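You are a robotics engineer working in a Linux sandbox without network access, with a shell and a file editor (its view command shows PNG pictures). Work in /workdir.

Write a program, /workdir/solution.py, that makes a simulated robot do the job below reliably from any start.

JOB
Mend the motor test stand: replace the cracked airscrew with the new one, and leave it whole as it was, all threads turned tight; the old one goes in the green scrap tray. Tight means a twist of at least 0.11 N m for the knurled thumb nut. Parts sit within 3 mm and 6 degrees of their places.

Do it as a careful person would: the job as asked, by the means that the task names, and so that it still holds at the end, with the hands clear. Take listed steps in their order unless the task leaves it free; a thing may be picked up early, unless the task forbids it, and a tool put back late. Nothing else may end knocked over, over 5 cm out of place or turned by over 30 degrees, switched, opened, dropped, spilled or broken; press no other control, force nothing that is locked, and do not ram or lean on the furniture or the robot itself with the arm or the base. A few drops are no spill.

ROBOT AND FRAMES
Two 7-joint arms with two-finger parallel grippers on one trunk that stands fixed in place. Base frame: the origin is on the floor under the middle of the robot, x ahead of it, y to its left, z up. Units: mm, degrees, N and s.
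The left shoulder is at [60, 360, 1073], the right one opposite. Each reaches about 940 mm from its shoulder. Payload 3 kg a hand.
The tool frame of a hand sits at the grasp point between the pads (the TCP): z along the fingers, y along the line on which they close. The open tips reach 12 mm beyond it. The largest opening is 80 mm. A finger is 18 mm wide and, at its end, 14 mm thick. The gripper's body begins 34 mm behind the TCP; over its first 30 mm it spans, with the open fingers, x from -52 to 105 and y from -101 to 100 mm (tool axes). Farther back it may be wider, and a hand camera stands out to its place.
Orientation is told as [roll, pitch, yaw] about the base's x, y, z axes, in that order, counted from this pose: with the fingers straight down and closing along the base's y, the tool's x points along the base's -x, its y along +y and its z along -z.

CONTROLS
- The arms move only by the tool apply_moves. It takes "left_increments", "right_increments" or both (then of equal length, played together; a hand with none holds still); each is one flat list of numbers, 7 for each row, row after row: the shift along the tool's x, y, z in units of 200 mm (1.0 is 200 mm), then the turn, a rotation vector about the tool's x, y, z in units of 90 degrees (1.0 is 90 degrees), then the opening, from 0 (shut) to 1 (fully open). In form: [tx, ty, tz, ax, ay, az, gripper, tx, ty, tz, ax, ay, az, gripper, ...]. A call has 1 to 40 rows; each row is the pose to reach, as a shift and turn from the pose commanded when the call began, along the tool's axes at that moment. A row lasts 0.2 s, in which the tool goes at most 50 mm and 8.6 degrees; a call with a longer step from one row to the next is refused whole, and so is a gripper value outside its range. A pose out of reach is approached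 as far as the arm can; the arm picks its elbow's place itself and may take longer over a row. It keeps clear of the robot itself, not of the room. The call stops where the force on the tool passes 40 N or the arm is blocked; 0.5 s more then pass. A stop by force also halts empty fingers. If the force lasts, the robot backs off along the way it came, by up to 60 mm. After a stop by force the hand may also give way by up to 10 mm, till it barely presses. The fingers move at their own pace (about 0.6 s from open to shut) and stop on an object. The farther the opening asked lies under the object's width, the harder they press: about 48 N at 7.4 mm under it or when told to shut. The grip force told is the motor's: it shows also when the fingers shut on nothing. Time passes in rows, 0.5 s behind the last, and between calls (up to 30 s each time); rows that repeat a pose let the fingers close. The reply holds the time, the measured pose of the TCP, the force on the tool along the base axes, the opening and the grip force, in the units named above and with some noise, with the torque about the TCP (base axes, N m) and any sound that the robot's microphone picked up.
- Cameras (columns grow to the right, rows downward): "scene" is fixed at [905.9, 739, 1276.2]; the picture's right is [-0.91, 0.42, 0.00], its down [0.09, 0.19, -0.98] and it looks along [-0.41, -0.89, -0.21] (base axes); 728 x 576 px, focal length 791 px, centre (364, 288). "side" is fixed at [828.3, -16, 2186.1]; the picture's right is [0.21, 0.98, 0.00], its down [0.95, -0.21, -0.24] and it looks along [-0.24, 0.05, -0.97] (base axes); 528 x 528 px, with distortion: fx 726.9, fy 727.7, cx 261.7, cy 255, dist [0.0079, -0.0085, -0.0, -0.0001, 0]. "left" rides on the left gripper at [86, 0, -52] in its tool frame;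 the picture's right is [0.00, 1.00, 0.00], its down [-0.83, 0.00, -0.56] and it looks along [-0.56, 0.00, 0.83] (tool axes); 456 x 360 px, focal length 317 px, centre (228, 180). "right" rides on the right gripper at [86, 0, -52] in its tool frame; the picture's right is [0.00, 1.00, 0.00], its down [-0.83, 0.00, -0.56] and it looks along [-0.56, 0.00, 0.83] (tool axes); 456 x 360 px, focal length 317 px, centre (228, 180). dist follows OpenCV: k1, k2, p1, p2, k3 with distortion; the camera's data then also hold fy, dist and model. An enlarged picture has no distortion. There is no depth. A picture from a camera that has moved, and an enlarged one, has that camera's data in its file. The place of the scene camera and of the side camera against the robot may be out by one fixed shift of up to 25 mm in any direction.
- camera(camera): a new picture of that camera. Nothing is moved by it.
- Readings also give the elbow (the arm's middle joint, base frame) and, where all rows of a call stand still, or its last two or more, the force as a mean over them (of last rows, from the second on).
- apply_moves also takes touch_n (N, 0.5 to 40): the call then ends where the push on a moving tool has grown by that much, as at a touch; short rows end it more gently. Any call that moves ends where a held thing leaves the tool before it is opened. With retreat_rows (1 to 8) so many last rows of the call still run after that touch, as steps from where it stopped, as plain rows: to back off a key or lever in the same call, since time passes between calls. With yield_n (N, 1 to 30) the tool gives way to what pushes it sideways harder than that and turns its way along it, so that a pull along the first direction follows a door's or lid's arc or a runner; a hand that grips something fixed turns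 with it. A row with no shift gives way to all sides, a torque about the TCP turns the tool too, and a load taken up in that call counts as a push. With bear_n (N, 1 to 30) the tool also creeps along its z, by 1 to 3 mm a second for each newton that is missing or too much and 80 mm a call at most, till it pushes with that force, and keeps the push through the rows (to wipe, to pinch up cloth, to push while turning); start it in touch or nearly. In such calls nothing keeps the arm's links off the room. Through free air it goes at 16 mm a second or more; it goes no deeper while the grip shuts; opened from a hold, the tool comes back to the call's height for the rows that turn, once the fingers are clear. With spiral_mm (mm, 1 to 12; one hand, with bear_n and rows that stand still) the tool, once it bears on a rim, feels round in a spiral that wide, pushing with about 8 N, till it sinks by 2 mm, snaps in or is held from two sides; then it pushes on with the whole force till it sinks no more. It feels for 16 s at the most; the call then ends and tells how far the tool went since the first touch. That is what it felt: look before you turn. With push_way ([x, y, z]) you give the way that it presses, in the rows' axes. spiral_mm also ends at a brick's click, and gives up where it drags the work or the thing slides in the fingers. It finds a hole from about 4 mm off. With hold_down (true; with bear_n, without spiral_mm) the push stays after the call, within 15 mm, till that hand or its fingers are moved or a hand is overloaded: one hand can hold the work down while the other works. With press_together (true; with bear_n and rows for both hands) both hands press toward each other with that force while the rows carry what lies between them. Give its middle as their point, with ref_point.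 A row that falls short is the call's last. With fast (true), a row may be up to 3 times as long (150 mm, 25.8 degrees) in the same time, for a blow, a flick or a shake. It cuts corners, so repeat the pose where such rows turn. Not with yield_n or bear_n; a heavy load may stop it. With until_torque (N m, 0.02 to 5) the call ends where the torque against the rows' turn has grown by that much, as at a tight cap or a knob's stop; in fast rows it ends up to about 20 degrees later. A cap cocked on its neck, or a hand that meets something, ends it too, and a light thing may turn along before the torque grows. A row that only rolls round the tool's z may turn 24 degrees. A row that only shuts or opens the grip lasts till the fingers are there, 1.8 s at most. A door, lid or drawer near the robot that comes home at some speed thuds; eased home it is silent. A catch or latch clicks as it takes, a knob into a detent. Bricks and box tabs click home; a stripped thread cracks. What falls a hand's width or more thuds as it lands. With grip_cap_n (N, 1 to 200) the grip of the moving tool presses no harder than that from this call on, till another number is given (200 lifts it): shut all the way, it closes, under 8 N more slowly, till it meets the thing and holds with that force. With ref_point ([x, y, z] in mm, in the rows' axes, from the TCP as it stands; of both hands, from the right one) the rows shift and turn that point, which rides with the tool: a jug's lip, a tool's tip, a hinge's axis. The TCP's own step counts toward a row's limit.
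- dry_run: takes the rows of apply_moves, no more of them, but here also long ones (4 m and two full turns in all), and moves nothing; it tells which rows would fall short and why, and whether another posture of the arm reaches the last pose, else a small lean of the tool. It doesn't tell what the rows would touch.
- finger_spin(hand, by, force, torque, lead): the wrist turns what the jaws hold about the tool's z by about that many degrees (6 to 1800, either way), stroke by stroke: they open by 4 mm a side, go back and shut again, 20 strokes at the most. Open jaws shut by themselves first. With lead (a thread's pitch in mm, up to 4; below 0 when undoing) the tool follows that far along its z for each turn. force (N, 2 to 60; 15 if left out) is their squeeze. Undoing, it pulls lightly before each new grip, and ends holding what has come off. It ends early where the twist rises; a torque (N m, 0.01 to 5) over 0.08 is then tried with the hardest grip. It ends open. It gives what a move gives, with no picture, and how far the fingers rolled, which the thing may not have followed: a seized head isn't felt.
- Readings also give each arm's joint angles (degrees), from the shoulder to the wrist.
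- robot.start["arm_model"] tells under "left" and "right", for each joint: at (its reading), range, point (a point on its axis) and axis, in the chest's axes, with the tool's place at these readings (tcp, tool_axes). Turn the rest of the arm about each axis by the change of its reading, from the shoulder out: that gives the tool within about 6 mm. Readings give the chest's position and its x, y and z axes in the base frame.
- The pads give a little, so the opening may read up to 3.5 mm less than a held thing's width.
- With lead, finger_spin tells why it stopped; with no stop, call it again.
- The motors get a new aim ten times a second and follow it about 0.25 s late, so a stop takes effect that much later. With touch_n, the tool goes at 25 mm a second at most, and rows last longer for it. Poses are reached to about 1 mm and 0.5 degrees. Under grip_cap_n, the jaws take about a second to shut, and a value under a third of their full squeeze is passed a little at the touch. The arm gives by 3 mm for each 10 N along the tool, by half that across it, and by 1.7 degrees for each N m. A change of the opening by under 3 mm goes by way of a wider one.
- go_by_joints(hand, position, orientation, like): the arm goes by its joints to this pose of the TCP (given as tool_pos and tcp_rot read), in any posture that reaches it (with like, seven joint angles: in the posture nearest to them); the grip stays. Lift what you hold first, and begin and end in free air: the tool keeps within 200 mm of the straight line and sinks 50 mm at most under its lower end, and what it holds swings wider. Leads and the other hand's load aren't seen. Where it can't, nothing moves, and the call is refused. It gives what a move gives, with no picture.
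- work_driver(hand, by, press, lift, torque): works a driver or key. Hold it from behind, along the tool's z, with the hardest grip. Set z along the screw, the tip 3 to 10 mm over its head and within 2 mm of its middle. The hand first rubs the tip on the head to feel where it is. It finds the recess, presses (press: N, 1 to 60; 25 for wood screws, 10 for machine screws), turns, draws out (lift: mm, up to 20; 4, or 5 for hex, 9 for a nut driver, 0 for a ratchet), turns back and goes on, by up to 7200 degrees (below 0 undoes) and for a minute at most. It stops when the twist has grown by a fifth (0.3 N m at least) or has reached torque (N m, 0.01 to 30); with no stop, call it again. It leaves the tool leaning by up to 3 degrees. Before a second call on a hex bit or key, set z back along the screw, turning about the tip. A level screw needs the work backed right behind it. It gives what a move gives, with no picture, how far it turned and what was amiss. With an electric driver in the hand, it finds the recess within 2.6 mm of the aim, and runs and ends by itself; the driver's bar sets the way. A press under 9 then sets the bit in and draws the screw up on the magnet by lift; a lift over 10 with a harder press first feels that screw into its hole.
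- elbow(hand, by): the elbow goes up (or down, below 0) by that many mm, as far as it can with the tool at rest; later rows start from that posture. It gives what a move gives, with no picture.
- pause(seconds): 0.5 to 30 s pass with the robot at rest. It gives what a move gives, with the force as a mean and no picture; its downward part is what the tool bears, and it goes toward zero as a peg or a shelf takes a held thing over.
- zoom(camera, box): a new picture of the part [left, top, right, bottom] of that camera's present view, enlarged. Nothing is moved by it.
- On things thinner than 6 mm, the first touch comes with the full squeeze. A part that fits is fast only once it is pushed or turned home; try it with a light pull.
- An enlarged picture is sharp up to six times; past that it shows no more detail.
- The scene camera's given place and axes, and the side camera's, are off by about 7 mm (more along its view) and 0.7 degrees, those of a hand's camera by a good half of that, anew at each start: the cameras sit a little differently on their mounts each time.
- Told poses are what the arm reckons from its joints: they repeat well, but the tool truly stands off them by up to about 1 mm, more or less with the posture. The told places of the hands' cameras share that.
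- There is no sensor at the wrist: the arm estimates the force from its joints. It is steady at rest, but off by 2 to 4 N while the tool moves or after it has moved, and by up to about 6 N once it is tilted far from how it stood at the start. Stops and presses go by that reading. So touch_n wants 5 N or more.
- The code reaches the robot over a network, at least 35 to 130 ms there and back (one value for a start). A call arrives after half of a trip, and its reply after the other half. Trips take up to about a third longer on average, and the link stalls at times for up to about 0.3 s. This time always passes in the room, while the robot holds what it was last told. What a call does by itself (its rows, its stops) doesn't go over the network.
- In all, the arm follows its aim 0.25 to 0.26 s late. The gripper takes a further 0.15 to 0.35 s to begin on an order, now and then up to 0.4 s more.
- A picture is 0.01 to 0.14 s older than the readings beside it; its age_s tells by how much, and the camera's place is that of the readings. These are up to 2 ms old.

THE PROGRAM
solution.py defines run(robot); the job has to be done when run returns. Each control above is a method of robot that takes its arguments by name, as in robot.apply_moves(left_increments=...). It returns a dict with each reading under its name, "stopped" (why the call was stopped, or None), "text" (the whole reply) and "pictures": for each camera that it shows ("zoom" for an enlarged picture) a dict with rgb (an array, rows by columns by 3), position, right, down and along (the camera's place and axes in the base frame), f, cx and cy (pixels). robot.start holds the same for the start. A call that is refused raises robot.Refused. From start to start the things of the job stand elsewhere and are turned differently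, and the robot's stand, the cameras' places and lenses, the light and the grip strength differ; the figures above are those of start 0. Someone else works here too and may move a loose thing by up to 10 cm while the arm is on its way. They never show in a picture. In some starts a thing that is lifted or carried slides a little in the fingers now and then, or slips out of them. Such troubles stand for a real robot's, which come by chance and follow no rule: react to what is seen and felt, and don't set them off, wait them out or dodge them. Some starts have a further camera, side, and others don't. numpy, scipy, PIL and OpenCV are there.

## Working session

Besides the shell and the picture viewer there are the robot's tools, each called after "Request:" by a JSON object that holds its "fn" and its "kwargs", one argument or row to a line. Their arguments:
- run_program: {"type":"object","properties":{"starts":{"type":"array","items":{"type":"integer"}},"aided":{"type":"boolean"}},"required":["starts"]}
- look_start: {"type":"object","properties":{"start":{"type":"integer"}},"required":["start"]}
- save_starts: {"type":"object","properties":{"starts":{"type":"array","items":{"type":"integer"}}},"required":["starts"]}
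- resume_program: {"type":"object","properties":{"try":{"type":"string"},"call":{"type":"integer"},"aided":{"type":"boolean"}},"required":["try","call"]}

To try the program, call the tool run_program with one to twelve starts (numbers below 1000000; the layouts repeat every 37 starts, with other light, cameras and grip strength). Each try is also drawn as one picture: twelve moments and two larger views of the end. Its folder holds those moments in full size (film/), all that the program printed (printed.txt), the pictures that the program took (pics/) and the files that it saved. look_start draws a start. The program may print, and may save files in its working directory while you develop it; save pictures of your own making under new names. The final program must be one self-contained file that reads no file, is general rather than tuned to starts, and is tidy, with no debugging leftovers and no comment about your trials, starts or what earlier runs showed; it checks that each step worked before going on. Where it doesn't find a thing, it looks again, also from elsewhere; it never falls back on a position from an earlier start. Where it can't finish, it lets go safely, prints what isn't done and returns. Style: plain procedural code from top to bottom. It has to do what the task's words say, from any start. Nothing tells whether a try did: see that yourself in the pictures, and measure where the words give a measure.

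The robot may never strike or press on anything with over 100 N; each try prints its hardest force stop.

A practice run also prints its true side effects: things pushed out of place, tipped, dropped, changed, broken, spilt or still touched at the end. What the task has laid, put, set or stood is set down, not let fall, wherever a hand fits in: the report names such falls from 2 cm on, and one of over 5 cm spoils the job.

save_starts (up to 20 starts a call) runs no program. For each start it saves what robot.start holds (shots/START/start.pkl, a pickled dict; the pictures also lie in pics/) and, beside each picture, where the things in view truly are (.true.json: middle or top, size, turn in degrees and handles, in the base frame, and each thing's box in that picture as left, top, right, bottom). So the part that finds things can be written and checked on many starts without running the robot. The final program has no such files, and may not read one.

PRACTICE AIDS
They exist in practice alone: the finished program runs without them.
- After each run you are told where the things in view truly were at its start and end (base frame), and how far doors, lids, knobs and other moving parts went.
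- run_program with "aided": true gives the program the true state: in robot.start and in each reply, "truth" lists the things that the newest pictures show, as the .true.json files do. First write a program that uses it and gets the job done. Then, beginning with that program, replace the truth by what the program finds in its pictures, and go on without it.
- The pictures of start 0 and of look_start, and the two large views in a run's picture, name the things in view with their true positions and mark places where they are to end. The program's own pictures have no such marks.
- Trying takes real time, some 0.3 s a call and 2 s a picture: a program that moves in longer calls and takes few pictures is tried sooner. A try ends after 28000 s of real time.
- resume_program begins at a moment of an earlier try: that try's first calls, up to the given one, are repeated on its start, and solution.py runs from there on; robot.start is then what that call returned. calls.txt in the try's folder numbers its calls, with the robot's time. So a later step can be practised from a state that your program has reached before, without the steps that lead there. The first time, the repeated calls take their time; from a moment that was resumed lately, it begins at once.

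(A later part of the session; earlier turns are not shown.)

Request:
{"fn": "run_program", "kwargs": {
  "starts": [155,156,157,158,159,160,161,162,163,164,165,166]
}}

```text
start 155: the program ran to its end; ended at 617 s after 125 calls; force stops 0; side effects: none; picture: runs/044_start155/film.png
truly, at the start (base frame, mm): new airscrew middle [700.0, -30.0, 890.0], turned 0.0 degrees; spinner middle [710.0, 105.0, 998.0], turned -90.0 degrees; cracked airscrew middle [710.0, 105.0, 971.0], turned -65.0 degrees; green scrap tray top [710.0, -146.0, 872.0], turned -85.0 degrees; stick cell middle [635.0, 310.0, 906.0], turned -90.0 degrees; stick cell middle [635.0, 342.0, 906.0], turned 0.0 degrees; stick cell middle [635.0, 374.0, 906.0], turned -90.0 degrees; stick cell middle [635.0, 406.0, 906.0], turned 90.0 degrees; stick cell middle [635.0, 438.0, 906.0], turned 0.0 degrees; stick cell middle [635.0, 470.0, 906.0], turned -90.0 degrees; field pack plug middle [635.0, 506.0, 900.0], turned -90.0 degrees; field pack lead middle [668.0, 536.0, 903.0]
truly, at the end (base frame, mm): new airscrew middle [710.0, 105.0, 971.0], turned -65.0 degrees; spinner middle [710.0, 105.0, 998.0], turned -91.0 degrees; cracked airscrew middle [711.0, -148.0, 877.0], turned -175.0 degrees; green scrap tray top [710.0, -146.0, 872.0], turned -85.0 degrees; stick cell middle [635.0, 438.0, 906.0], turned 0.0 degrees; stick cell middle [635.0, 406.0, 906.0], turned 90.0 degrees; stick cell middle [635.0, 470.0, 906.0], turned -90.0 degrees; stick cell middle [635.0, 374.0, 906.0], turned -90.0 degrees; stick cell middle [635.0, 342.0, 906.0], turned 0.0 degrees; field pack plug middle [635.0, 506.0, 900.0], turned -90.0 degrees; stick cell middle [635.0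, 310.0, 906.0], turned -90.0 degrees; field pack lead middle [668.0, 536.0, 903.0]; balance lead middle [636.0, 588.0, 894.0]; field pack middle [765.0, 605.0, 882.0], turned 180.0 degrees
truly, parts that move: fan rotor turns from 0 (shut) to 360 (open) degrees: 0 at the start, 0 to 0 on the way, 0 at the end; fume fan switch turns from -12 (shut) to 12 (open) degrees: -12 at the start, -12 to -12 on the way, -12 at the end
The stand is mended.

start 156: the program ran to its end; ended at 794 s after 181 calls; force stops 0; side effects: none; picture: runs/044_start156/film.png
truly, at the start (base frame, mm): new airscrew middle [750.0, 20.0, 890.0], turned 0.0 degrees; spinner middle [760.0, 155.0, 998.0], turned -90.0 degrees; cracked airscrew middle [760.0, 155.0, 971.0], turned -65.0 degrees; green scrap tray top [846.0, -54.0, 872.0], turned -89.0 degrees; stick cell middle [685.0, 360.0, 906.0], turned -90.0 degrees; stick cell middle [685.0, 392.0, 906.0], turned 0.0 degrees; stick cell middle [685.0, 424.0, 906.0], turned -90.0 degrees; stick cell middle [685.0, 456.0, 906.0], turned 90.0 degrees; stick cell middle [685.0, 488.0, 906.0], turned 0.0 degrees; stick cell middle [685.0, 520.0, 906.0], turned -90.0 degrees; field pack plug middle [685.0, 556.0, 900.0], turned -90.0 degrees
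truly, at the end (base frame, mm): new airscrew middle [760.0, 155.0, 971.0], turned -65.0 degrees; spinner middle [760.0, 155.0, 998.0], turned -90.0 degrees; cracked airscrew middle [849.0, -58.0, 877.0], turned -179.0 degrees; green scrap tray top [846.0, -55.0, 872.0], turned -89.0 degrees; stick cell middle [685.0, 424.0, 906.0], turned -90.0 degrees; stick cell middle [685.0, 456.0, 906.0], turned 90.0 degrees; stick cell middle [685.0, 392.0, 906.0], turned 0.0 degrees; stick cell middle [685.0, 488.0, 906.0], turned 0.0 degrees; stick cell middle [685.0, 360.0, 906.0], turned -90.0 degrees; stick cell middle [685.0, 520.0, 906.0], turned -90.0 degrees; field pack plug middle [685.0, 556.0, 900.0], turned -90.0 degrees; balance plug middle [685.0, 590.0, 897.0], turned -90.0 degrees; field pack lead middle [718.0, 586.0, 903.0]; balance lead middle [686.0, 638.0, 894.0]
truly, parts that move: fume fan switch turns from -12 (shut) to 12 (open) degrees: -12 at the start, -12 to -12 on the way, -12 at the end; fan rotor turns from 0 (shut) to 360 (open) degrees: 0 at the start, 0 to 0 on the way, 0 at the end
The stand is mended.

start 157: the program ran to its end; ended at 613 s after 125 calls; force stops 0; side effects: none; picture: runs/044_start157/film.png
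truly, at the start (base frame, mm): new airscrew middle [700.0, 20.0, 890.0], turned 0.0 degrees; spinner middle [710.0, 155.0, 998.0], turned -90.0 degrees; cracked airscrew middle [710.0, 155.0, 971.0], turned -65.0 degrees; green scrap tray top [730.0, -68.0, 872.0], turned -97.0 degrees; stick cell middle [635.0, 360.0, 906.0], turned -90.0 degrees; stick cell middle [635.0, 392.0, 906.0], turned 0.0 degrees; stick cell middle [635.0, 424.0, 906.0], turned -90.0 degrees; stick cell middle [635.0, 456.0, 906.0], turned 90.0 degrees; stick cell middle [635.0, 488.0, 906.0], turned 0.0 degrees; scrap tray middle [730.0, -68.0, 880.0], turned -97.0 degrees; stick cell middle [635.0, 520.0, 906.0], turned -90.0 degrees
truly, at the end (base frame, mm): new airscrew middle [710.0, 154.0, 971.0], turned -65.0 degrees; spinner middle [710.0, 155.0, 998.0], turned -90.0 degrees; cracked airscrew middle [729.0, -67.0, 877.0], turned -7.0 degrees; green scrap tray top [730.0, -68.0, 872.0], turned -97.0 degrees; stick cell middle [635.0, 424.0, 906.0], turned -90.0 degrees; stick cell middle [635.0, 456.0, 906.0], turned 90.0 degrees; stick cell middle [635.0, 392.0, 906.0], turned 0.0 degrees; stick cell middle [635.0, 488.0, 906.0], turned 0.0 degrees; stick cell middle [635.0, 360.0, 906.0], turned -90.0 degrees; stick cell middle [635.0, 520.0, 906.0], turned -90.0 degrees; field pack plug middle [635.0, 556.0, 900.0], turned -90.0 degrees; balance plug middle [635.0, 590.0, 897.0], turned -90.0 degrees; field pack lead middle [668.0, 586.0, 903.0]; balance lead middle [636.0, 638.0, 894.0]
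truly, parts that move: temperature dial turns from 0 (shut) to 240 (open) degrees: 0 at the start, 0 to 0 on the way, 0 at the end; fume fan switch turns from -12 (shut) to 12 (open) degrees: -12 at the start, -12 to -12 on the way, -12 at the end; fan rotor turns from 0 (shut) to 360 (open) degrees: 0 at the start, 0 to 0 on the way, 0 at the end
The stand is mended.

start 158: the program ran to its end; ended at 667 s after 138 calls; force stops 0; side effects: none; picture: runs/044_start158/film.png
truly, at the start (base frame, mm): new airscrew middle [750.0, 20.0, 890.0], turned 0.0 degrees; spinner middle [760.0, 155.0, 998.0], turned -90.0 degrees; cracked airscrew middle [760.0, 155.0, 971.0], turned -65.0 degrees; green scrap tray top [795.0, -86.0, 872.0], turned -91.0 degrees; stick cell middle [685.0, 360.0, 906.0], turned -90.0 degrees; stick cell middle [685.0, 392.0, 906.0], turned 0.0 degrees; stick cell middle [685.0, 424.0, 906.0], turned -90.0 degrees; stick cell middle [685.0, 456.0, 906.0], turned 90.0 degrees; stick cell middle [685.0, 488.0, 906.0], turned 0.0 degrees; scrap tray middle [795.0, -86.0, 880.0], turned -91.0 degrees
truly, at the end (base frame, mm): new airscrew middle [760.0, 155.0, 971.0], turned -65.0 degrees; spinner middle [760.0, 155.0, 998.0], turned -90.0 degrees; cracked airscrew middle [795.0, -89.0, 877.0], turned -180.0 degrees; green scrap tray top [795.0, -87.0, 872.0], turned -91.0 degrees; stick cell middle [685.0, 392.0, 906.0], turned 0.0 degrees; stick cell middle [685.0, 488.0, 906.0], turned 0.0 degrees; stick cell middle [685.0, 360.0, 906.0], turned -90.0 degrees; stick cell middle [685.0, 520.0, 906.0], turned -90.0 degrees; field pack plug middle [685.0, 556.0, 900.0], turned -90.0 degrees; balance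 plug middle [685.0, 590.0, 897.0], turned -90.0 degrees; field pack lead middle [718.0, 586.0, 903.0]; balance lead middle [686.0, 638.0, 894.0]
truly, parts that move: temperature dial turns from 0 (shut) to 240 (open) degrees: 0 at the start, 0 to 0 on the way, 0 at the end; fume fan switch turns from -12 (shut) to 12 (open) degrees: -12 at the start, -12 to -12 on the way, -12 at the end; fan rotor turns from 0 (shut) to 360 (open) degrees: 0 at the start, 0 to 0 on the way, 0 at the end
The stand is mended.

start 159: the program ran to its end; ended at 780 s after 181 calls; force stops 0; side effects: none; picture: runs/044_start159/film.png
truly, at the start (base frame, mm): new airscrew middle [750.0, -30.0, 890.0], turned 0.0 degrees; spinner middle [760.0, 105.0, 998.0], turned -90.0 degrees; cracked airscrew middle [760.0, 105.0, 971.0], turned -65.0 degrees; green scrap tray top [808.0, -111.0, 872.0], turned -87.0 degrees; stick cell middle [685.0, 310.0, 906.0], turned -90.0 degrees; stick cell middle [685.0, 342.0, 906.0], turned 0.0 degrees; stick cell middle [685.0, 374.0, 906.0], turned -90.0 degrees; stick cell middle [685.0, 406.0, 906.0], turned 90.0 degrees; stick cell middle [685.0, 438.0, 906.0], turned 0.0 degrees; stick cell middle [685.0, 470.0, 906.0], turned -90.0 degrees; field pack plug middle [685.0, 506.0, 900.0], turned -90.0 degrees; field pack lead middle [718.0, 536.0, 903.0]; balance plug middle [685.0, 540.0, 897.0], turned -90.0 degrees
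truly, at the end (base frame, mm): new airscrew middle [760.0, 105.0, 971.0], turned -65.0 degrees; spinner middle [760.0, 105.0, 998.0], turned -90.0 degrees; cracked airscrew middle [799.0, -110.0, 877.0], turned 179.0 degrees; green scrap tray top [808.0, -111.0, 872.0], turned -87.0 degrees; stick cell middle [685.0, 438.0, 906.0], turned 0.0 degrees; stick cell middle [685.0, 406.0, 906.0], turned 90.0 degrees; stick cell middle [685.0, 470.0, 906.0], turned -90.0 degrees; stick cell middle [685.0, 374.0, 906.0], turned -90.0 degrees; stick cell middle [685.0, 342.0, 906.0], turned 0.0 degrees; field pack plug middle [685.0, 506.0, 900.0], turned -90.0 degrees; stick cell middle [685.0, 310.0, 906.0], turned -90.0 degrees; balance plug middle [685.0, 540.0, 897.0], turned -90.0 degrees; balance lead middle [686.0, 588.0, 894.0]; field pack lead middle [718.0, 536.0, 903.0]
truly, parts that move: temperature dial turns from 0 (shut) to 240 (open) degrees: 0 at the start, 0 to 0 on the way, 0 at the end
The cracked airscrew slipped from the fingers.
The stand is mended.

start 160: the program ran to its end; ended at 622 s after 124 calls; force stops 0; side effects: none; picture: runs/044_start160/film.png
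truly, at the start (base frame, mm): new airscrew middle [600.0, 70.0, 890.0], turned 0.0 degrees; spinner middle [610.0, 205.0, 998.0], turned -90.0 degrees; cracked airscrew middle [610.0, 205.0, 971.0], turned -65.0 degrees; green scrap tray top [562.0, -16.0, 872.0], turned 93.0 degrees; stick cell middle [535.0, 410.0, 906.0], turned -90.0 degrees; stick cell middle [535.0, 442.0, 906.0], turned 0.0 degrees; stick cell middle [535.0, 474.0, 906.0], turned -90.0 degrees; scrap tray middle [562.0, -16.0, 880.0], turned 93.0 degrees; stick cell middle [535.0, 506.0, 906.0], turned 90.0 degrees; stick cell middle [535.0, 538.0, 906.0], turned 0.0 degrees; stick cell middle [535.0, 570.0, 906.0], turned -90.0 degrees
truly, at the end (base frame, mm): new airscrew middle [610.0, 205.0, 971.0], turned -65.0 degrees; spinner middle [610.0, 205.0, 998.0], turned -90.0 degrees; cracked airscrew middle [554.0, -16.0, 877.0], turned 4.0 degrees; green scrap tray top [562.0, -16.0, 872.0], turned 93.0 degrees; stick cell middle [535.0, 442.0, 906.0], turned 0.0 degrees; stick cell middle [535.0, 410.0, 906.0], turned -90.0 degrees; stick cell middle [535.0, 474.0, 906.0], turned -90.0 degrees; stick cell middle [535.0, 506.0, 906.0], turned 90.0 degrees; stick cell middle [535.0, 538.0, 906.0], turned 0.0 degrees; stick cell middle [535.0, 570.0, 906.0], turned -90.0 degrees; field pack plug middle [535.0, 606.0, 900.0], turned -90.0 degrees; balance plug middle [535.0, 640.0, 897.0], turned -90.0 degrees; field pack lead middle [568.0, 636.0, 903.0]; balance lead middle [536.0, 688.0, 894.0]; nut driver middle [755.0, 520.0, 877.0], turned 180.0 degrees; field pack middle [665.0, 705.0, 882.0], turned 180.0 degrees
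truly, parts that move: fume fan switch turns from -12 (shut) to 12 (open) degrees: -12 at the start, -12 to -12 on the way, -12 at the end; fan rotor turns from 0 (shut) to 360 (open) degrees: 0 at the start, 0 to 0 on the way, 0 at the end
The stand is mended.

start 161: the program ran to its end; ended at 573 s after 161 calls; force stops 0; side effects: none; picture: runs/044_start161/film.png
truly, at the start (base frame, mm): new airscrew middle [600.0, 70.0, 890.0], turned 0.0 degrees; spinner middle [610.0, 205.0, 998.0], turned -90.0 degrees; cracked airscrew middle [610.0, 205.0, 971.0], turned -65.0 degrees; green scrap tray top [685.0, -26.0, 872.0], turned -100.0 degrees; stick cell middle [535.0, 410.0, 906.0], turned -90.0 degrees; stick cell middle [535.0, 442.0, 906.0], turned 0.0 degrees; stick cell middle [535.0, 474.0, 906.0], turned -90.0 degrees; stick cell middle [535.0, 506.0, 906.0], turned 90.0 degrees; scrap tray middle [685.0, -26.0, 880.0], turned -100.0 degrees; stick cell middle [535.0, 538.0, 906.0], turned 0.0 degrees
truly, at the end (base frame, mm): new airscrew middle [610.0, 205.0, 971.0], turned -66.0 degrees; spinner middle [661.0, 316.0, 886.0], turned -89.0 degrees; cracked airscrew middle [688.0, -32.0, 877.0], turned -11.0 degrees; green scrap tray top [684.0, -29.0, 872.0], turned -100.0 degrees; stick cell middle [535.0, 442.0, 906.0], turned 0.0 degrees; stick cell middle [535.0, 410.0, 906.0], turned -90.0 degrees; stick cell middle [535.0, 474.0, 906.0], turned -90.0 degrees; stick cell middle [535.0, 506.0, 906.0], turned 90.0 degrees; stick cell middle [535.0, 538.0, 906.0], turned 0.0 degrees; nut driver middle [755.0, 520.0, 877.0], turned 180.0 degrees; speed controller board middle [790.0, 390.0, 882.0], turned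 -90.0 degrees
truly, parts that move: temperature dial turns from 0 (shut) to 240 (open) degrees: 0 at the start, 0 to 0 on the way, 0 at the end; fume fan switch turns from -12 (shut) to 12 (open) degrees: -12 at the start, -12 to -12 on the way, -12 at the end; fan rotor turns from 0 (shut) to 360 (open) degrees: 0 at the start, 0 to 0 on the way, 0 at the end
The thumb nut slipped from the fingers.
Stopped: the thumb nut is not to be found. Not done: screw the thumb nut tight; push the spinner on.

start 162: the program ran to its end; ended at 662 s after 144 calls; force stops 0; side effects: none; picture: runs/044_start162/film.png
truly, at the start (base frame, mm): new airscrew middle [700.0, -30.0, 890.0], turned 0.0 degrees; spinner middle [710.0, 105.0, 998.0], turned -90.0 degrees; cracked airscrew middle [710.0, 105.0, 971.0], turned -65.0 degrees; green scrap tray top [729.0, -138.0, 872.0], turned -80.0 degrees; scrap tray middle [729.0, -138.0, 880.0], turned -80.0 degrees; stick cell middle [635.0, 310.0, 906.0], turned -90.0 degrees; stick cell middle [635.0, 342.0, 906.0], turned 0.0 degrees; stick cell middle [635.0, 374.0, 906.0], turned -90.0 degrees; stick cell middle [635.0, 406.0, 906.0], turned 90.0 degrees
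truly, at the end (base frame, mm): new airscrew middle [710.0, 105.0, 971.0], turned -65.0 degrees; spinner middle [710.0, 105.0, 998.0], turned -90.0 degrees; cracked airscrew middle [727.0, -143.0, 877.0], turned -171.0 degrees; green scrap tray top [729.0, -140.0, 872.0], turned -80.0 degrees; stick cell middle [635.0, 438.0, 906.0], turned 0.0 degrees; stick cell middle [635.0, 406.0, 906.0], turned 90.0 degrees; stick cell middle [635.0, 470.0, 906.0], turned -90.0 degrees; stick cell middle [635.0, 374.0, 906.0], turned -90.0 degrees; stick cell middle [635.0, 342.0, 906.0], turned 0.0 degrees; stick cell middle [635.0, 310.0, 906.0], turned -90.0 degrees; field pack lead middle [668.0, 536.0, 903.0]; balance lead middle [636.0, 588.0, 894.0]; field pack middle [765.0, 605.0, 882.0], turned 180.0 degrees
truly, parts that move: temperature dial turns from 0 (shut) to 240 (open) degrees: 0 at the start, 0 to 0 on the way, 0 at the end; fume fan switch turns from -12 (shut) to 12 (open) degrees: -12 at the start, -12 to -12 on the way, -12 at the end
The thumb nut holds fast on the shaft.
The stand is mended.

start 163: the program ran to its end; ended at 752 s after 176 calls; force stops 0; side effects: none; picture: runs/044_start163/film.png
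truly, at the start (base frame, mm): new airscrew middle [750.0, -80.0, 890.0], turned 0.0 degrees; spinner middle [760.0, 55.0, 998.0], turned -90.0 degrees; cracked airscrew middle [760.0, 55.0, 971.0], turned -65.0 degrees; green scrap tray top [741.0, -187.0, 872.0], turned -88.0 degrees; stick cell middle [685.0, 260.0, 906.0], turned -90.0 degrees; scrap tray middle [741.0, -187.0, 880.0], turned -88.0 degrees
truly, at the end (base frame, mm): new airscrew middle [761.0, 55.0, 971.0], turned -64.0 degrees; spinner middle [760.0, 55.0, 998.0], turned -90.0 degrees; cracked airscrew middle [737.0, -190.0, 877.0], turned -178.0 degrees; green scrap tray top [741.0, -187.0, 872.0], turned -88.0 degrees; stick cell middle [685.0, 420.0, 906.0], turned -90.0 degrees; stick cell middle [685.0, 388.0, 906.0], turned 0.0 degrees; field pack plug middle [685.0, 456.0, 900.0], turned -90.0 degrees; stick cell middle [685.0, 356.0, 906.0], turned 90.0 degrees; balance plug middle [685.0, 490.0, 897.0], turned -90.0 degrees; stick cell middle [685.0, 324.0, 906.0], turned -90.0 degrees; balance lead middle [686.0, 538.0, 894.0]; stick cell middle [685.0, 292.0, 906.0], turned 0.0 degrees; field pack lead middle [718.0, 486.0, 903.0]; stick cell middle [685.0, 260.0, 906.0], turned -90.0 degrees
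The thumb nut slipped from the fingers.
The stand is mended.

start 164: the program ran to its end; ended at 636 s after 133 calls; force stops 0; side effects: none; picture: runs/044_start164/film.png
truly, at the start (base frame, mm): new airscrew middle [650.0, 20.0, 890.0], turned 0.0 degrees; spinner middle [660.0, 155.0, 998.0], turned -90.0 degrees; cracked airscrew middle [660.0, 155.0, 971.0], turned -65.0 degrees; green scrap tray top [641.0, -76.0, 872.0], turned -91.0 degrees; stick cell middle [585.0, 360.0, 906.0], turned -90.0 degrees; stick cell middle [585.0, 392.0, 906.0], turned 0.0 degrees; stick cell middle [585.0, 424.0, 906.0], turned -90.0 degrees; scrap tray middle [641.0, -76.0, 880.0], turned -91.0 degrees; stick cell middle [585.0, 456.0, 906.0], turned 90.0 degrees; stick cell middle [585.0, 488.0, 906.0], turned 0.0 degrees; stick cell middle [585.0, 520.0, 906.0], turned -90.0 degrees
truly, at the end (base frame, mm): new airscrew middle [660.0, 155.0, 971.0], turned -65.0 degrees; spinner middle [660.0, 155.0, 998.0], turned -100.0 degrees; cracked airscrew middle [638.0, -79.0, 877.0], turned -1.0 degrees; green scrap tray top [641.0, -77.0, 872.0], turned -91.0 degrees; stick cell middle [585.0, 360.0, 906.0], turned -90.0 degrees; field pack middle [715.0, 655.0, 882.0], turned 180.0 degrees; nut driver middle [805.0, 470.0, 877.0], turned 180.0 degrees
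truly, parts that move: temperature dial turns from 0 (shut) to 240 (open) degrees: 0 at the start, 0 to 0 on the way, 0 at the end; fume fan switch turns from -12 (shut) to 12 (open) degrees: -12 at the start, -12 to -12 on the way, -12 at the end; fan rotor turns from 0 (shut) to 360 (open) degrees: 0 at the start, 0 to 0 on the way, 0 at the end; soldering station switch turns from -12 (shut) to 12 (open) degrees: -12 at the start, -12 to -12 on the way, -12 at the end
The stand is mended.

start 165: the program ran to its end; ended at 930 s after 242 calls; force stops 0; side effects: none; picture: runs/044_start165/film.png
truly, at the start (base frame, mm): new airscrew middle [700.0, -80.0, 890.0], turned 0.0 degrees; spinner middle [710.0, 55.0, 998.0], turned -90.0 degrees; cracked airscrew middle [710.0, 55.0, 971.0], turned -65.0 degrees; green scrap tray top [790.0, -166.0, 872.0], turned -94.0 degrees; stick cell middle [635.0, 260.0, 906.0], turned -90.0 degrees; stick cell middle [635.0, 292.0, 906.0], turned 0.0 degrees; stick cell middle [635.0, 324.0, 906.0], turned -90.0 degrees; stick cell middle [635.0, 356.0, 906.0], turned 90.0 degrees; stick cell middle [635.0, 388.0, 906.0], turned 0.0 degrees; stick cell middle [635.0, 420.0, 906.0], turned -90.0 degrees; field pack plug middle [635.0, 456.0, 900.0], turned -90.0 degrees; field pack lead middle [668.0, 486.0, 903.0]; balance plug middle [635.0, 490.0, 897.0], turned -90.0 degrees; speed controller board middle [890.0, 240.0, 882.0], turned -90.0 degrees; nut driver middle [855.0, 370.0, 877.0], turned 180.0 degrees; balance lead middle [636.0, 538.0, 894.0]
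truly, at the end (base frame, mm): new airscrew middle [710.0, 55.0, 971.0], turned -65.0 degrees; spinner middle [710.0, 55.0, 998.0], turned -91.0 degrees; cracked airscrew middle [780.0, -170.0, 877.0], turned -2.0 degrees; green scrap tray top [790.0, -168.0, 872.0], turned -94.0 degrees; stick cell middle [635.0, 420.0, 906.0], turned -90.0 degrees; stick cell middle [635.0, 388.0, 906.0], turned 0.0 degrees; field pack plug middle [635.0, 456.0, 900.0], turned -90.0 degrees; stick cell middle [635.0, 356.0, 906.0], turned 90.0 degrees; balance plug middle [635.0, 490.0, 897.0], turned -90.0 degrees; stick cell middle [635.0, 323.0, 906.0], turned -90.0 degrees; balance lead middle [636.0, 538.0, 894.0]; stick cell middle [635.0, 292.0, 906.0], turned 0.0 degrees; field pack lead middle [668.0, 486.0, 903.0]; stick cell middle [635.0, 260.0, 906.0], turned -89.0 degrees; field pack middle [765.0, 555.0, 882.0], turned 180.0 degrees
truly, parts that move: temperature dial turns from 0 (shut) to 240 (open) degrees: 0 at the start, 0 to 0 on the way, 0 at the end; fume fan switch turns from -12 (shut) to 12 (open) degrees: -12 at the start, -12 to -12 on the way, -12 at the end
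The thumb nut slipped from the fingers.
The thumb nut slipped from the fingers.
The stand is mended.

start 166: the program ran to its end; ended at 612 s after 124 calls; force stops 0; side effects: none; picture: runs/044_start166/film.png
truly, at the start (base frame, mm): new airscrew middle [750.0, -30.0, 890.0], turned 0.0 degrees; spinner middle [760.0, 105.0, 998.0], turned -90.0 degrees; cracked airscrew middle [760.0, 105.0, 971.0], turned -65.0 degrees; green scrap tray top [749.0, -122.0, 872.0], turned -104.0 degrees; stick cell middle [685.0, 310.0, 906.0], turned -90.0 degrees; stick cell middle [685.0, 342.0, 906.0], turned 0.0 degrees; stick cell middle [685.0, 374.0, 906.0], turned -90.0 degrees; stick cell middle [685.0, 406.0, 906.0], turned 90.0 degrees
truly, at the end (base frame, mm): new airscrew middle [760.0, 105.0, 971.0], turned -65.0 degrees; spinner middle [760.0, 105.0, 998.0], turned -89.0 degrees; cracked airscrew middle [742.0, -123.0, 877.0], turned -14.0 degrees; green scrap tray top [749.0, -123.0, 872.0], turned -104.0 degrees; stick cell middle [685.0, 438.0, 906.0], turned 0.0 degrees; stick cell middle [685.0, 406.0, 906.0], turned 90.0 degrees; stick cell middle [685.0, 470.0, 906.0], turned -90.0 degrees; stick cell middle [685.0, 374.0, 906.0], turned -90.0 degrees; stick cell middle [685.0, 342.0, 906.0], turned 0.0 degrees; field pack plug middle [685.0, 506.0, 900.0], turned -90.0 degrees; stick cell middle [685.0, 310.0, 906.0], turned -90.0 degrees; balance plug middle [685.0, 540.0, 897.0], turned -90.0 degrees; balance lead middle [686.0, 588.0, 894.0]; field pack lead middle [718.0, 536.0, 903.0]
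truly, parts that move: fume fan switch turns from -12 (shut) to 12 (open) degrees: -12 at the start, -12 to -12 on the way, -12 at the end; fan rotor turns from 0 (shut) to 360 (open) degrees: 0 at the start, 0 to 0 on the way, 0 at the end
The stand is mended.
```

```bash
cd /workdir && cp solution.py final_a.py && cp -r parts parts_v4a && ls runs/044_start161 runs/044_start161/pics | head -90 | tr '\n' ' '; tail -n +85 runs/044_start161/calls.txt | cut -c1-150 | head -40
```

```text
runs/044_start161: calls.txt film film.png pics printed.txt solution.py  runs/044_start161/pics: 000_left.json 000_left.png 000_right.json 000_right.png 000_scene.json 000_scene.png 000_side.json 000_side.png 005_left.json 005_left.png 007_left.json 007_left.png 008_left.json 008_left.png 011_left.json 011_left.png 013_left.json 013_left.png 016_left.json 016_left.png 020_left.json 020_left.png 022_left.json 022_left.png 028_right.json 028_right.png 030_right.json 030_right.png 031_right.json 031_right.png 036_left.json 036_left.png 048_left.json 048_left.png 052_left.json 052_left.png 081_left.json 081_left.png 084_left.json 084_left.png 090_left.json 090_left.png 097_left.json 097_left.png 100_left.json 100_left.png 102_left.json 102_left.png 106_left.json 106_left.png 113_left.json 113_left.png 118_left.json 118_left.png 119_left.json 119_left.png 124_left.json 124_left.png 126_left.json 126_left.png 134_left.json 134_left.png 137_left.json 137_left.png 140_left.json 140_left.png 150_left.json 150_left.png 152_left.json 152_left.png 154_left.json 154_left.png 158_left.json 158_left.png 160_left.json 160_left.png 162_left.json 162_left.png 164_left.json 164_left.png 168_left.json 85 373.1 s apply_moves
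86 373.2 s camera
87 376.8 s apply_moves
88 378.6 s apply_moves
89 380.6 s apply_moves
90 386.6 s apply_moves
91 390.9 s apply_moves
92 391.0 s camera
93 392.4 s apply_moves
94 395.9 s apply_moves
95 397.7 s apply_moves
96 399.5 s apply_moves
97 399.6 s camera
98 399.7 s camera
99 406.4 s apply_moves
100 408.0 s apply_moves
101 411.7 s apply_moves
102 411.8 s camera
103 413.6 s apply_moves
104 413.7 s camera
105 418.3 s apply_moves
106 420.5 s apply_moves
107 423.1 s apply_moves
108 426.6 s apply_moves
109 430.5 s apply_moves
110 435.6 s apply_moves
111 435.6 s camera
112 437.5 s apply_moves
113 439.7 s apply_moves
114 439.8 s camera
115 441.9 s apply_moves
116 447.3 s apply_moves
117 447.4 s camera
118 451.4 s apply_moves
119 453.2 s apply_moves
120 455.1 s apply_moves
121 458.3 s apply_moves
122 459.3 s pause
123 461.1 s apply_moves
124 465.1 s apply_moves
```

View /workdir/runs/044_start161/film.png

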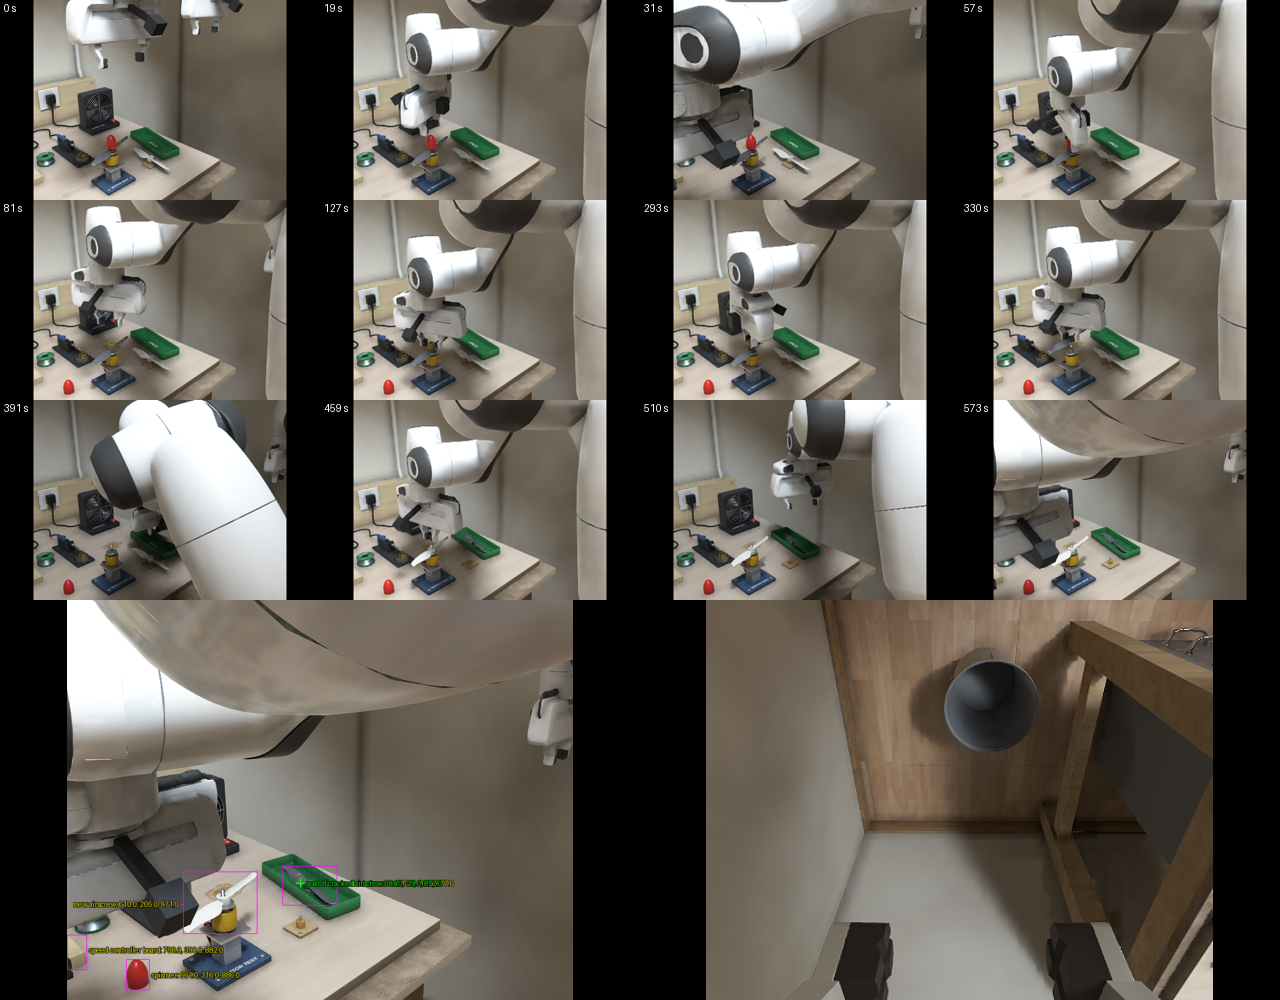

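```bash
cd /workdir && ls runs/044_start161/pics/*.png | tail -22 | xargs -n1 basename | tr '\n' ' '; python3 - <<'E'
import glob,cv2,numpy as np
fs=sorted(glob.glob('runs/044_start161/pics/*.png'))[-17:]
ims=[]
for f in fs[1:]:
    im=cv2.imread(f); cv2.putText(im,f.split('/')[-1],(5,18),0,0.6,(0,255,255),2); ims.append(im)
cv2.imwrite('v/m161.png',np.vstack([np.hstack(ims[i:i+4]) for i in range(0,16,4)]))
E
tail -n +117 runs/044_start161/calls.txt | tr '\n' ';'
```

```text
119_left.png 124_left.png 126_left.png 134_left.png 137_left.png 140_left.png 150_left.png 152_left.png 154_left.png 158_left.png 160_left.png 162_left.png 164_left.png 168_left.png 170_left.png 172_left.png 174_left.png 178_left.png 180_left.png 182_left.png 184_left.png 187_left.png 117 447.4 s camera;118 451.4 s apply_moves;119 453.2 s apply_moves;120 455.1 s apply_moves;121 458.3 s apply_moves;122 459.3 s pause;123 461.1 s apply_moves;124 465.1 s apply_moves;125 467.1 s apply_moves;126 467.1 s camera;127 470.9 s apply_moves;128 470.9 s camera;129 477.0 s apply_moves;130 477.1 s camera;131 484.1 s apply_moves;132 487.9 s apply_moves;133 487.9 s camera;134 493.5 s apply_moves;135 493.6 s camera;136 497.3 s apply_moves;137 497.4 s camera;138 502.9 s apply_moves;139 503.0 s camera;140 510.0 s apply_moves;141 513.8 s apply_moves;142 513.8 s camera;143 519.5 s apply_moves;144 519.6 s camera;145 523.5 s apply_moves;146 523.6 s camera;147 528.9 s apply_moves;148 529.0 s camera;149 536.0 s apply_moves;150 539.8 s apply_moves;151 539.8 s camera;152 545.0 s apply_moves;153 545.0 s camera;154 549.0 s apply_moves;155 549.0 s camera;156 554.9 s apply_moves;157 554.9 s camera;158 562.4 s apply_moves;159 566.1 s apply_moves;160 566.4 s camera;161 572.9 s apply_moves;
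```

View /workdir/v/m161.png

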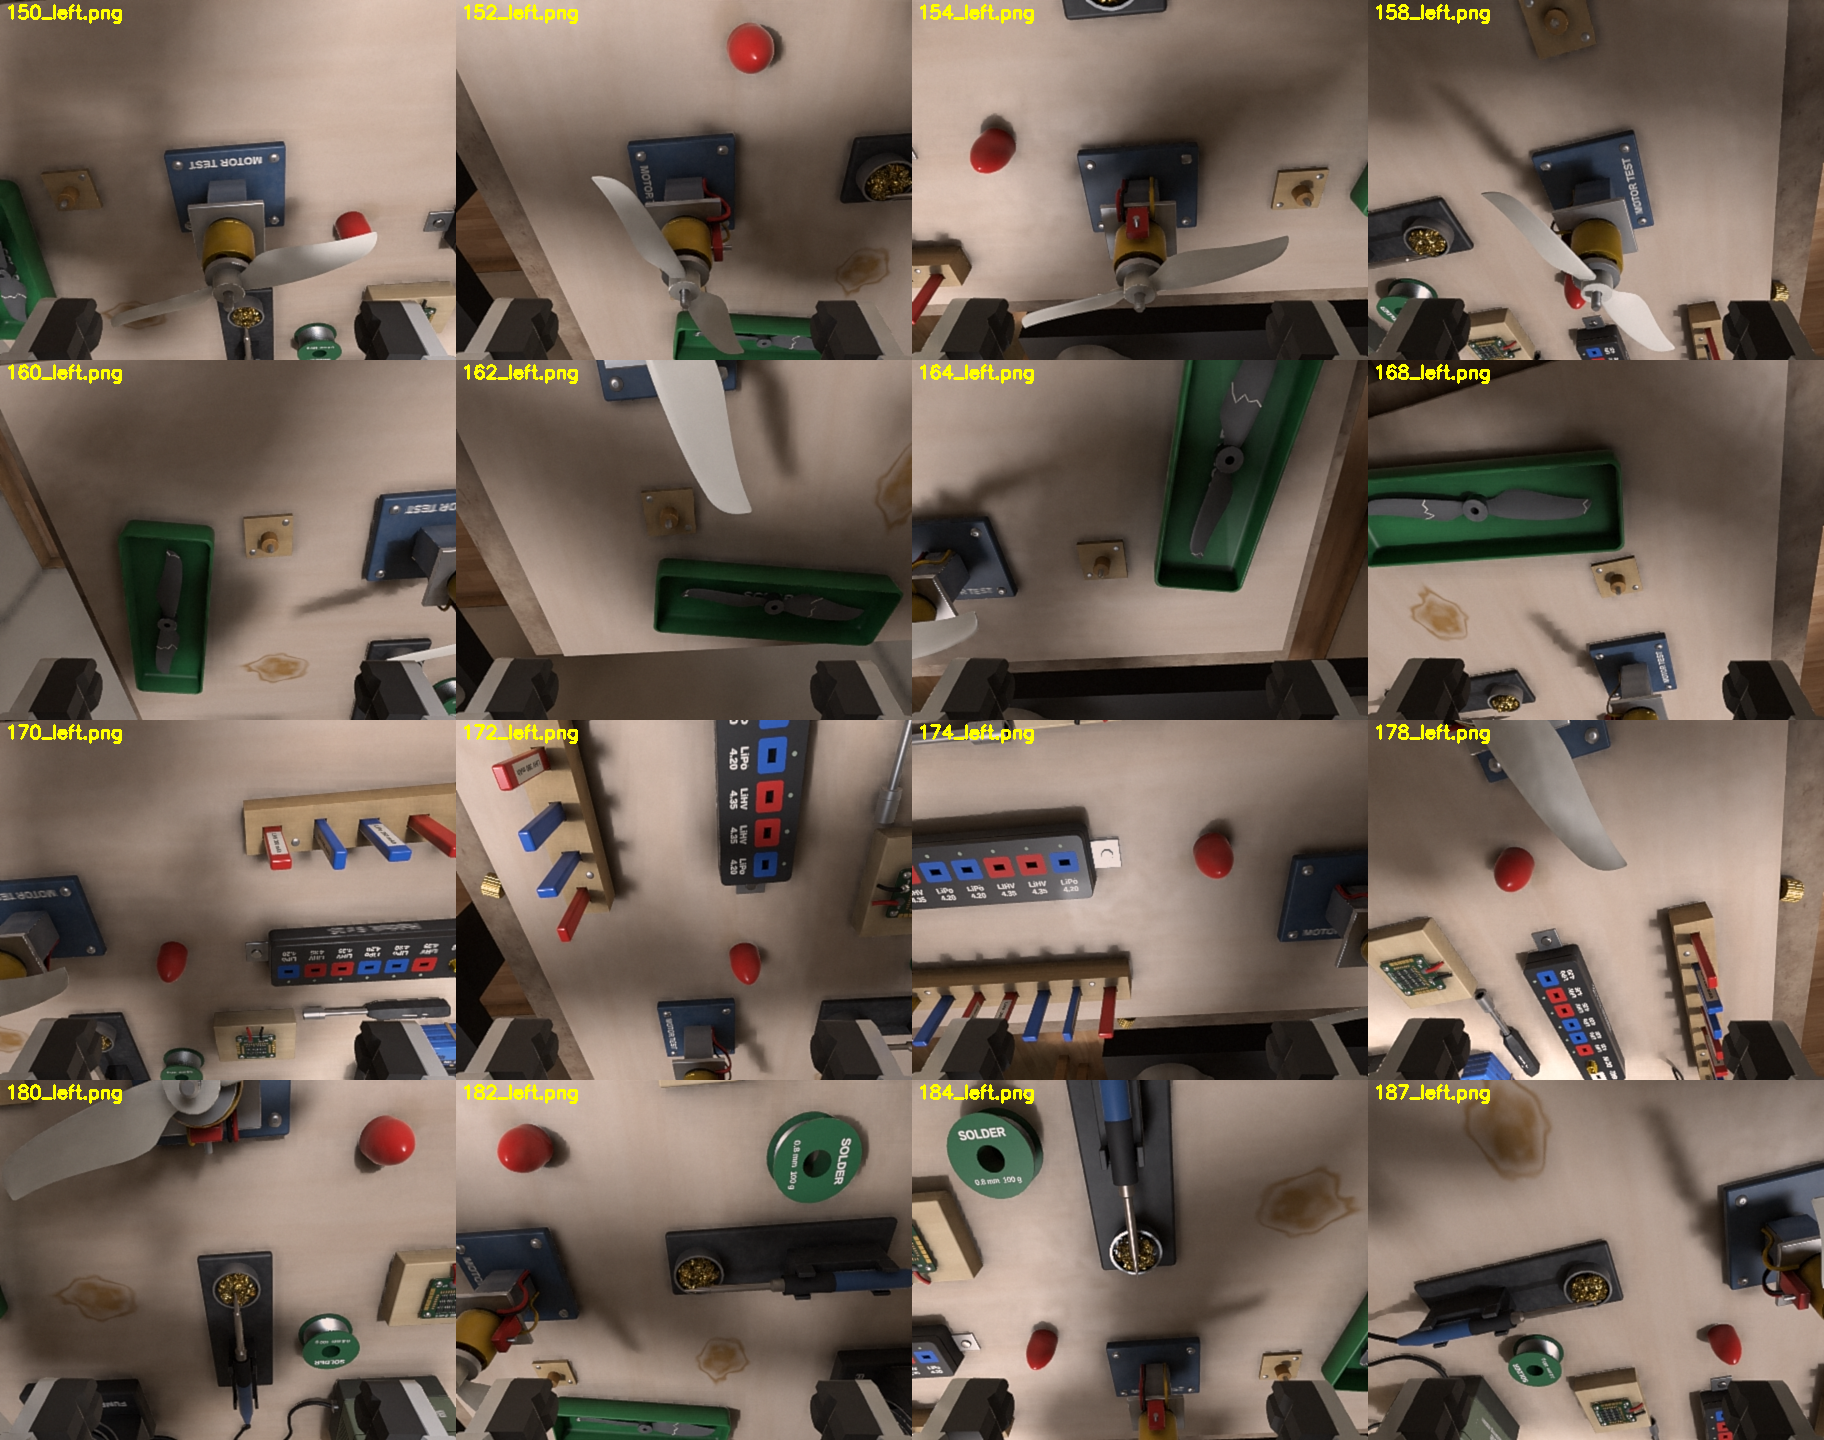

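```bash
cd /workdir && sed -n 1,214p parts/b_vision.py; cat runs/044_start161/pics/172_left.json
```

```text
# ---------------------------------------------------------------- pictures

def edge_map(image):
    """Edges of even strength whatever their contrast, as the cosine and sine of twice their normal's angle."""
    gx, gy = cv2.Sobel(image, cv2.CV_32F, 1, 0), cv2.Sobel(image, cv2.CV_32F, 0, 1)
    power = (gx * gx + gy * gy).sum(2)
    scale = cv2.dilate(power, np.ones((5, 5))) + 3 * np.median(power) + 4
    return np.dstack([(gx * gx - gy * gy).sum(2) / scale, (2 * gx * gy).sum(2) / scale])


def edge_codes(ends):
    """What edge_map holds along strokes with these ends."""
    step = ends[:, 1] - ends[:, 0]
    angle = 2 * np.arctan2(step[:, 0], -step[:, 1])
    return np.stack([np.cos(angle), np.sin(angle)], 1).astype(np.float32)


def take_view(hand):
    if not job.arms[hand].calibrated:
        calibrate_camera(hand)
    picture = job.robot.camera(camera=hand)['pictures'][hand]
    pos, rot = pose(hand)
    rgb = cv2.GaussianBlur(np.asarray(picture['rgb'], np.float32), (0, 0), 1)
    return SimpleNamespace(rgb=rgb, edges=edge_map(rgb), eye=pos + rot @ job.arms[hand].camera, f=picture['f'],
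                           axes=CAMERA_AXES @ rot.T, centre=np.array([picture['cx'], picture['cy']]) - 0.5)


def project(view, points):
    local = (points - view.eye) @ view.axes.T
    return view.centre + view.f * local[..., :2] / np.maximum(local[..., 2:], 1)


def ray(view, pixel):
    return unit(np.append((np.asarray(pixel) - view.centre) / view.f, 1) @ view.axes)


def on_level(view, way, height):
    """Where a ray from the camera comes down to that height."""
    return view.eye + way * (height - view.eye[2]) / min(way[2], -0.05)


def sample(image, pixels):
    """The image at these pixels, zero outside it."""
    rows = pixels.reshape(-1, pixels.shape[-2], 2).astype(np.float32)
    return cv2.remap(image, rows, None, cv2.INTER_LINEAR).reshape(pixels.shape[:-1] + image.shape[2:])


def shift(way):
    return np.append(way, [0, 0, 0])


def twist(way):
    return np.append([0, 0, 0], way)


def displaced(pos, rot, motion):
    return pos + motion[:3], Rotation.from_rotvec(np.radians(motion[3:])).as_matrix() @ rot


def trace(view, outline, pos, rot, freedoms):
    """An outline's pixels, the edges to expect there and their flow with each freedom; None if it is out of view."""
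    lines = outline((view.eye - pos) @ rot)
    ends = project(view, pos + lines @ rot.T)
    inside = ((ends > 0) & (ends < view.rgb.shape[1::-1])).all((1, 2))
    if inside.mean() < 0.45:
        return None
    middles = lines[inside].mean(1)
    pixels = project(view, pos + middles @ rot.T)
    nudged = [displaced(pos, rot, motion / 10) for motion in freedoms]
    flows = np.array([10 * (project(view, p + middles @ r.T) - pixels) for p, r in nudged], np.float32)
    return SimpleNamespace(edges=view.edges, pixels=np.float32(pixels), codes=edge_codes(ends[inside]), flows=flows)


def fit(views, outline, pos, rot, freedoms):
    """Move an outline within its freedoms onto the pictures' edges, coarse to fine: position, rotation, score."""
    freedoms, step = np.array(freedoms, float), 2.0
    while True:
        traces = [line for view in views if (line := trace(view, outline, pos, rot, freedoms))]
        if not traces:
            return pos, rot, 0.0
        spans = np.max([np.sqrt((line.flows ** 2).sum(2).mean(1)) for line in traces], 0)
        while np.prod(2 * np.ceil(spans / step) + 1) > 12000:
            step *= 1.25
        counts = np.ceil(spans / step - 0.2).clip(1).astype(int)
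        grid = np.array(list(itertools.product(*[np.linspace(-1, 1, 2 * n + 1) for n in counts])), np.float32)
        scores = 0
        for line in traces:
            edges = line.edges if step < 1.5 else cv2.GaussianBlur(line.edges, (0, 0), step / 2)
            found = sample(edges, line.pixels + np.tensordot(grid, line.flows, 1))
            scores += found.reshape(len(grid), -1) @ line.codes.ravel() / len(line.codes) / len(traces)
        pos, rot = displaced(pos, rot, grid[scores.argmax()] @ freedoms)
        if step < 0.3:
            return pos, rot, float(scores.max())
        freedoms *= np.minimum(0.7, 1.5 / counts)[:, None]
        step /= 2


def fit_part(views, part, pos, rot, across, deep, tip=0):
    """Fit a part, free by so much across the bench, along the last line of sight, and to tip unless it stands."""
    freedoms = [shift([across, 0, 0]), shift([0, across, 0])]
    if part is not job.tray:
        freedoms.append(shift(deep * unit(pos - views[-1].eye)))
    if part.length or is_lying(rot):
        freedoms.append(twist(UP * (max(5, across) if part.length else 25)))
        if tip and part is not job.tray:
            freedoms.append(twist(tip * rot[:, 1]))
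    return fit(views, part.outline, pos, rot, freedoms)


def is_red(rgb):
    red, green, blue = np.moveaxis(rgb, -1, 0)
    return (red > 1.45 * np.maximum(green, blue) + 4) & (np.abs(green - blue) < 0.22 * red)


def is_brass(rgb):
    tint = np.median((rgb + 1) / (rgb.mean(2, keepdims=True) + 1), (0, 1))
    red, green, blue = np.moveaxis(rgb / tint, -1, 0)
    return (blue < 0.72 * green - 1) & (green > 0.68 * red) & (green < 1.05 * red)


def is_green(rgb):
    red, green, blue = np.moveaxis(rgb, -1, 0)
    return (green > 1.4 * red + 2) & (green > 1.1 * blue)


def shade(view, pos, rot):
    """How bright an airscrew's darker blade is against what lies around it."""
    grey, blade = view.rgb.mean(2), (np.array(BLADE[2:7]) + BLADE[15:10:-1]) / 2
    blades = np.median(sample(grey, project(view, pos + np.stack([blade, blade * [-1, -1, 1]]) @ rot.T)), 1)
    around = sample(grey, project(view, pos + np.stack([ring(radius, 0) for radius in (40, 60, 80, 100)])))
    return blades[blades > 0].min() / np.percentile(around[around > 0], 65) if blades.any() and around.any() else 0


def colour_match(view, part, pos, rot):
    """How well an airscrew has its shade, or a round part's colour fills its contour and ends there; up to 1."""
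    if part is job.tray:
        return 1
    if part.length:
        return 1 - np.clip(abs(shade(view, pos, rot) - part.shade), 0, 0.55)
    pixels = project(view, pos + silhouette(part.profile, (view.eye - pos) @ rot)[:, 0] @ rot.T)
    middle = pixels.mean(0)
    rings = np.stack([middle + share * (pixels - middle) for share in (0.4, 0.6, 0.8, 1.3)])
    shares = sample(part.colour(view.rgb).astype(np.float32), rings).mean(1)
    return shares[:3].mean() - shares[3]


def likeness(view, part, pos, rot):
    """How much a picture looks like the part in about this pose, by its edges and its colour."""
    slack = np.linalg.norm(pos - view.eye) / 100
    pos, rot, score = fit([view], part.outline, pos, rot, [shift(slack * way) for way in view.axes[:2]])
    return score * min(1, 0.2 + colour_match(view, part, pos, rot))


def patches(view, part):
    """For each patch of a round part's colour: its direction, and how far off the part would be to look so big."""
    mask = cv2.morphologyEx(part.colour(view.rgb).astype(np.uint8), cv2.MORPH_OPEN, np.ones((3, 3)))
    _, _, stats, middles = cv2.connectedComponentsWithStats(ndimage.binary_fill_holes(mask).astype(np.uint8))
    face = 2.6 * part.radius ** 2 + 0.5 * part.radius * (part.below + part.above)
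    return [(ray(view, middle), view.f * np.sqrt(face / area))
            for middle, area in zip(middles[1:], stats[1:, cv2.CC_STAT_AREA]) if area > 40]


def attitudes(part):
    """A round part standing, and lying with its bore to all sides."""
    return [np.eye(3)] + [turned(yaw, part.tilts[1]) for yaw in range(0, 180 if part is job.nut else 360, 45)]


def round_guesses(view, part):
    """Where a nut or spinner may be: on the shaft, or behind a patch of its colour on the bench or on the post."""
    guesses = [(stand_point(part.seat + 3), np.eye(3))]
    for (way, distance), (level, extent) in itertools.product(patches(view, part), [(0, 400), (job.stand.above, 40)]):
        middle = on_level(view, way, job.bench + level + part.radius)
        if 0.6 < distance / np.linalg.norm(middle - view.eye) < 1.8 and apart(middle, job.stand.pos) < extent:
            guesses += [(middle - (part.above - part.below) / 4 * rot[:, 2], rot) for rot in attitudes(part)]
    return guesses


def airscrew_guesses(view, part):
    """Where an airscrew may be: on the shaft, or at the best matches of its outline laid flat, either way up."""
    cell, half = 1.5, 66
    grid = plan_grid(on_level(view, view.axes[2], job.bench + 12), 300, cell)
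    pixels = project(view, grid)
    seen = cv2.erode(sample(np.ones(view.rgb.shape[:2], np.float32), pixels), np.ones((5, 5))) > 0.99
    edges = (edge_map(sample(view.rgb, pixels)) * seen[..., None]).astype(np.float32)
    edges = cv2.GaussianBlur(edges, (0, 0), 1) - cv2.GaussianBlur(edges, (0, 0), 3)
    edges = cv2.copyMakeBorder(edges, half, half, half, half, cv2.BORDER_CONSTANT)
    turns = [turned(yaw, tilt) for tilt in part.tilts for yaw in range(0, 180, 3)]
    best, which = np.zeros(grid.shape[:2], np.float32), np.zeros(grid.shape[:2], int)
    for index, rot in enumerate(turns):
        lines = airscrew_outline(UP @ rot) @ rot.T
        ends = (lines - lines[..., 2:] * view.axes[2] / view.axes[2, 2])[..., :2] / cell + half
        columns, rows = ends.mean(1).round().astype(int).T
        pattern = np.zeros((2 * half + 1, 2 * half + 1, 2), np.float32)
        pattern[rows, columns] = edge_codes(ends)
        match = cv2.matchTemplate(edges, pattern, cv2.TM_CCORR)
        which[match > best] = index
        best = np.maximum(best, match)
    guesses = [(stand_point(part.seat + 3), turned(job.blade_yaw + yaw)) for yaw in range(0, 180, 10)]
    for _ in range(8):
        row, column = np.unravel_index(best.argmax(), best.shape)
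        rot = turns[which[row, column]]
        guesses += [(grid[row, column], rot), (grid[row, column], rot @ turned(0, 180))]
        cv2.circle(best, (int(column), int(row)), 12, 0, -1)
    return guesses


def tray_guesses(view, tray):
    """Green areas of the tray's size."""
    cell = 3
    grid = plan_grid(on_level(view, view.axes[2], job.bench + tray.above), 360, cell)
    green = sample(is_green(view.rgb).astype(np.uint8), project(view, grid))
    green = cv2.morphologyEx(green, cv2.MORPH_CLOSE, np.ones((13, 13)))
    guesses = []
    for contour in cv2.findContours(green, cv2.RETR_EXTERNAL, cv2.CHAIN_APPROX_SIMPLE)[0]:
{"position": [622.8, 532.8, 1100.6], "right": [0.996, -0.089, -0.0005], "down": [-0.0733, -0.8237, 0.5623], "along": [-0.0505, -0.5601, -0.8269], "f": 317.0, "cx": 228.0, "cy": 180.0, "age_s": 0.114}
```

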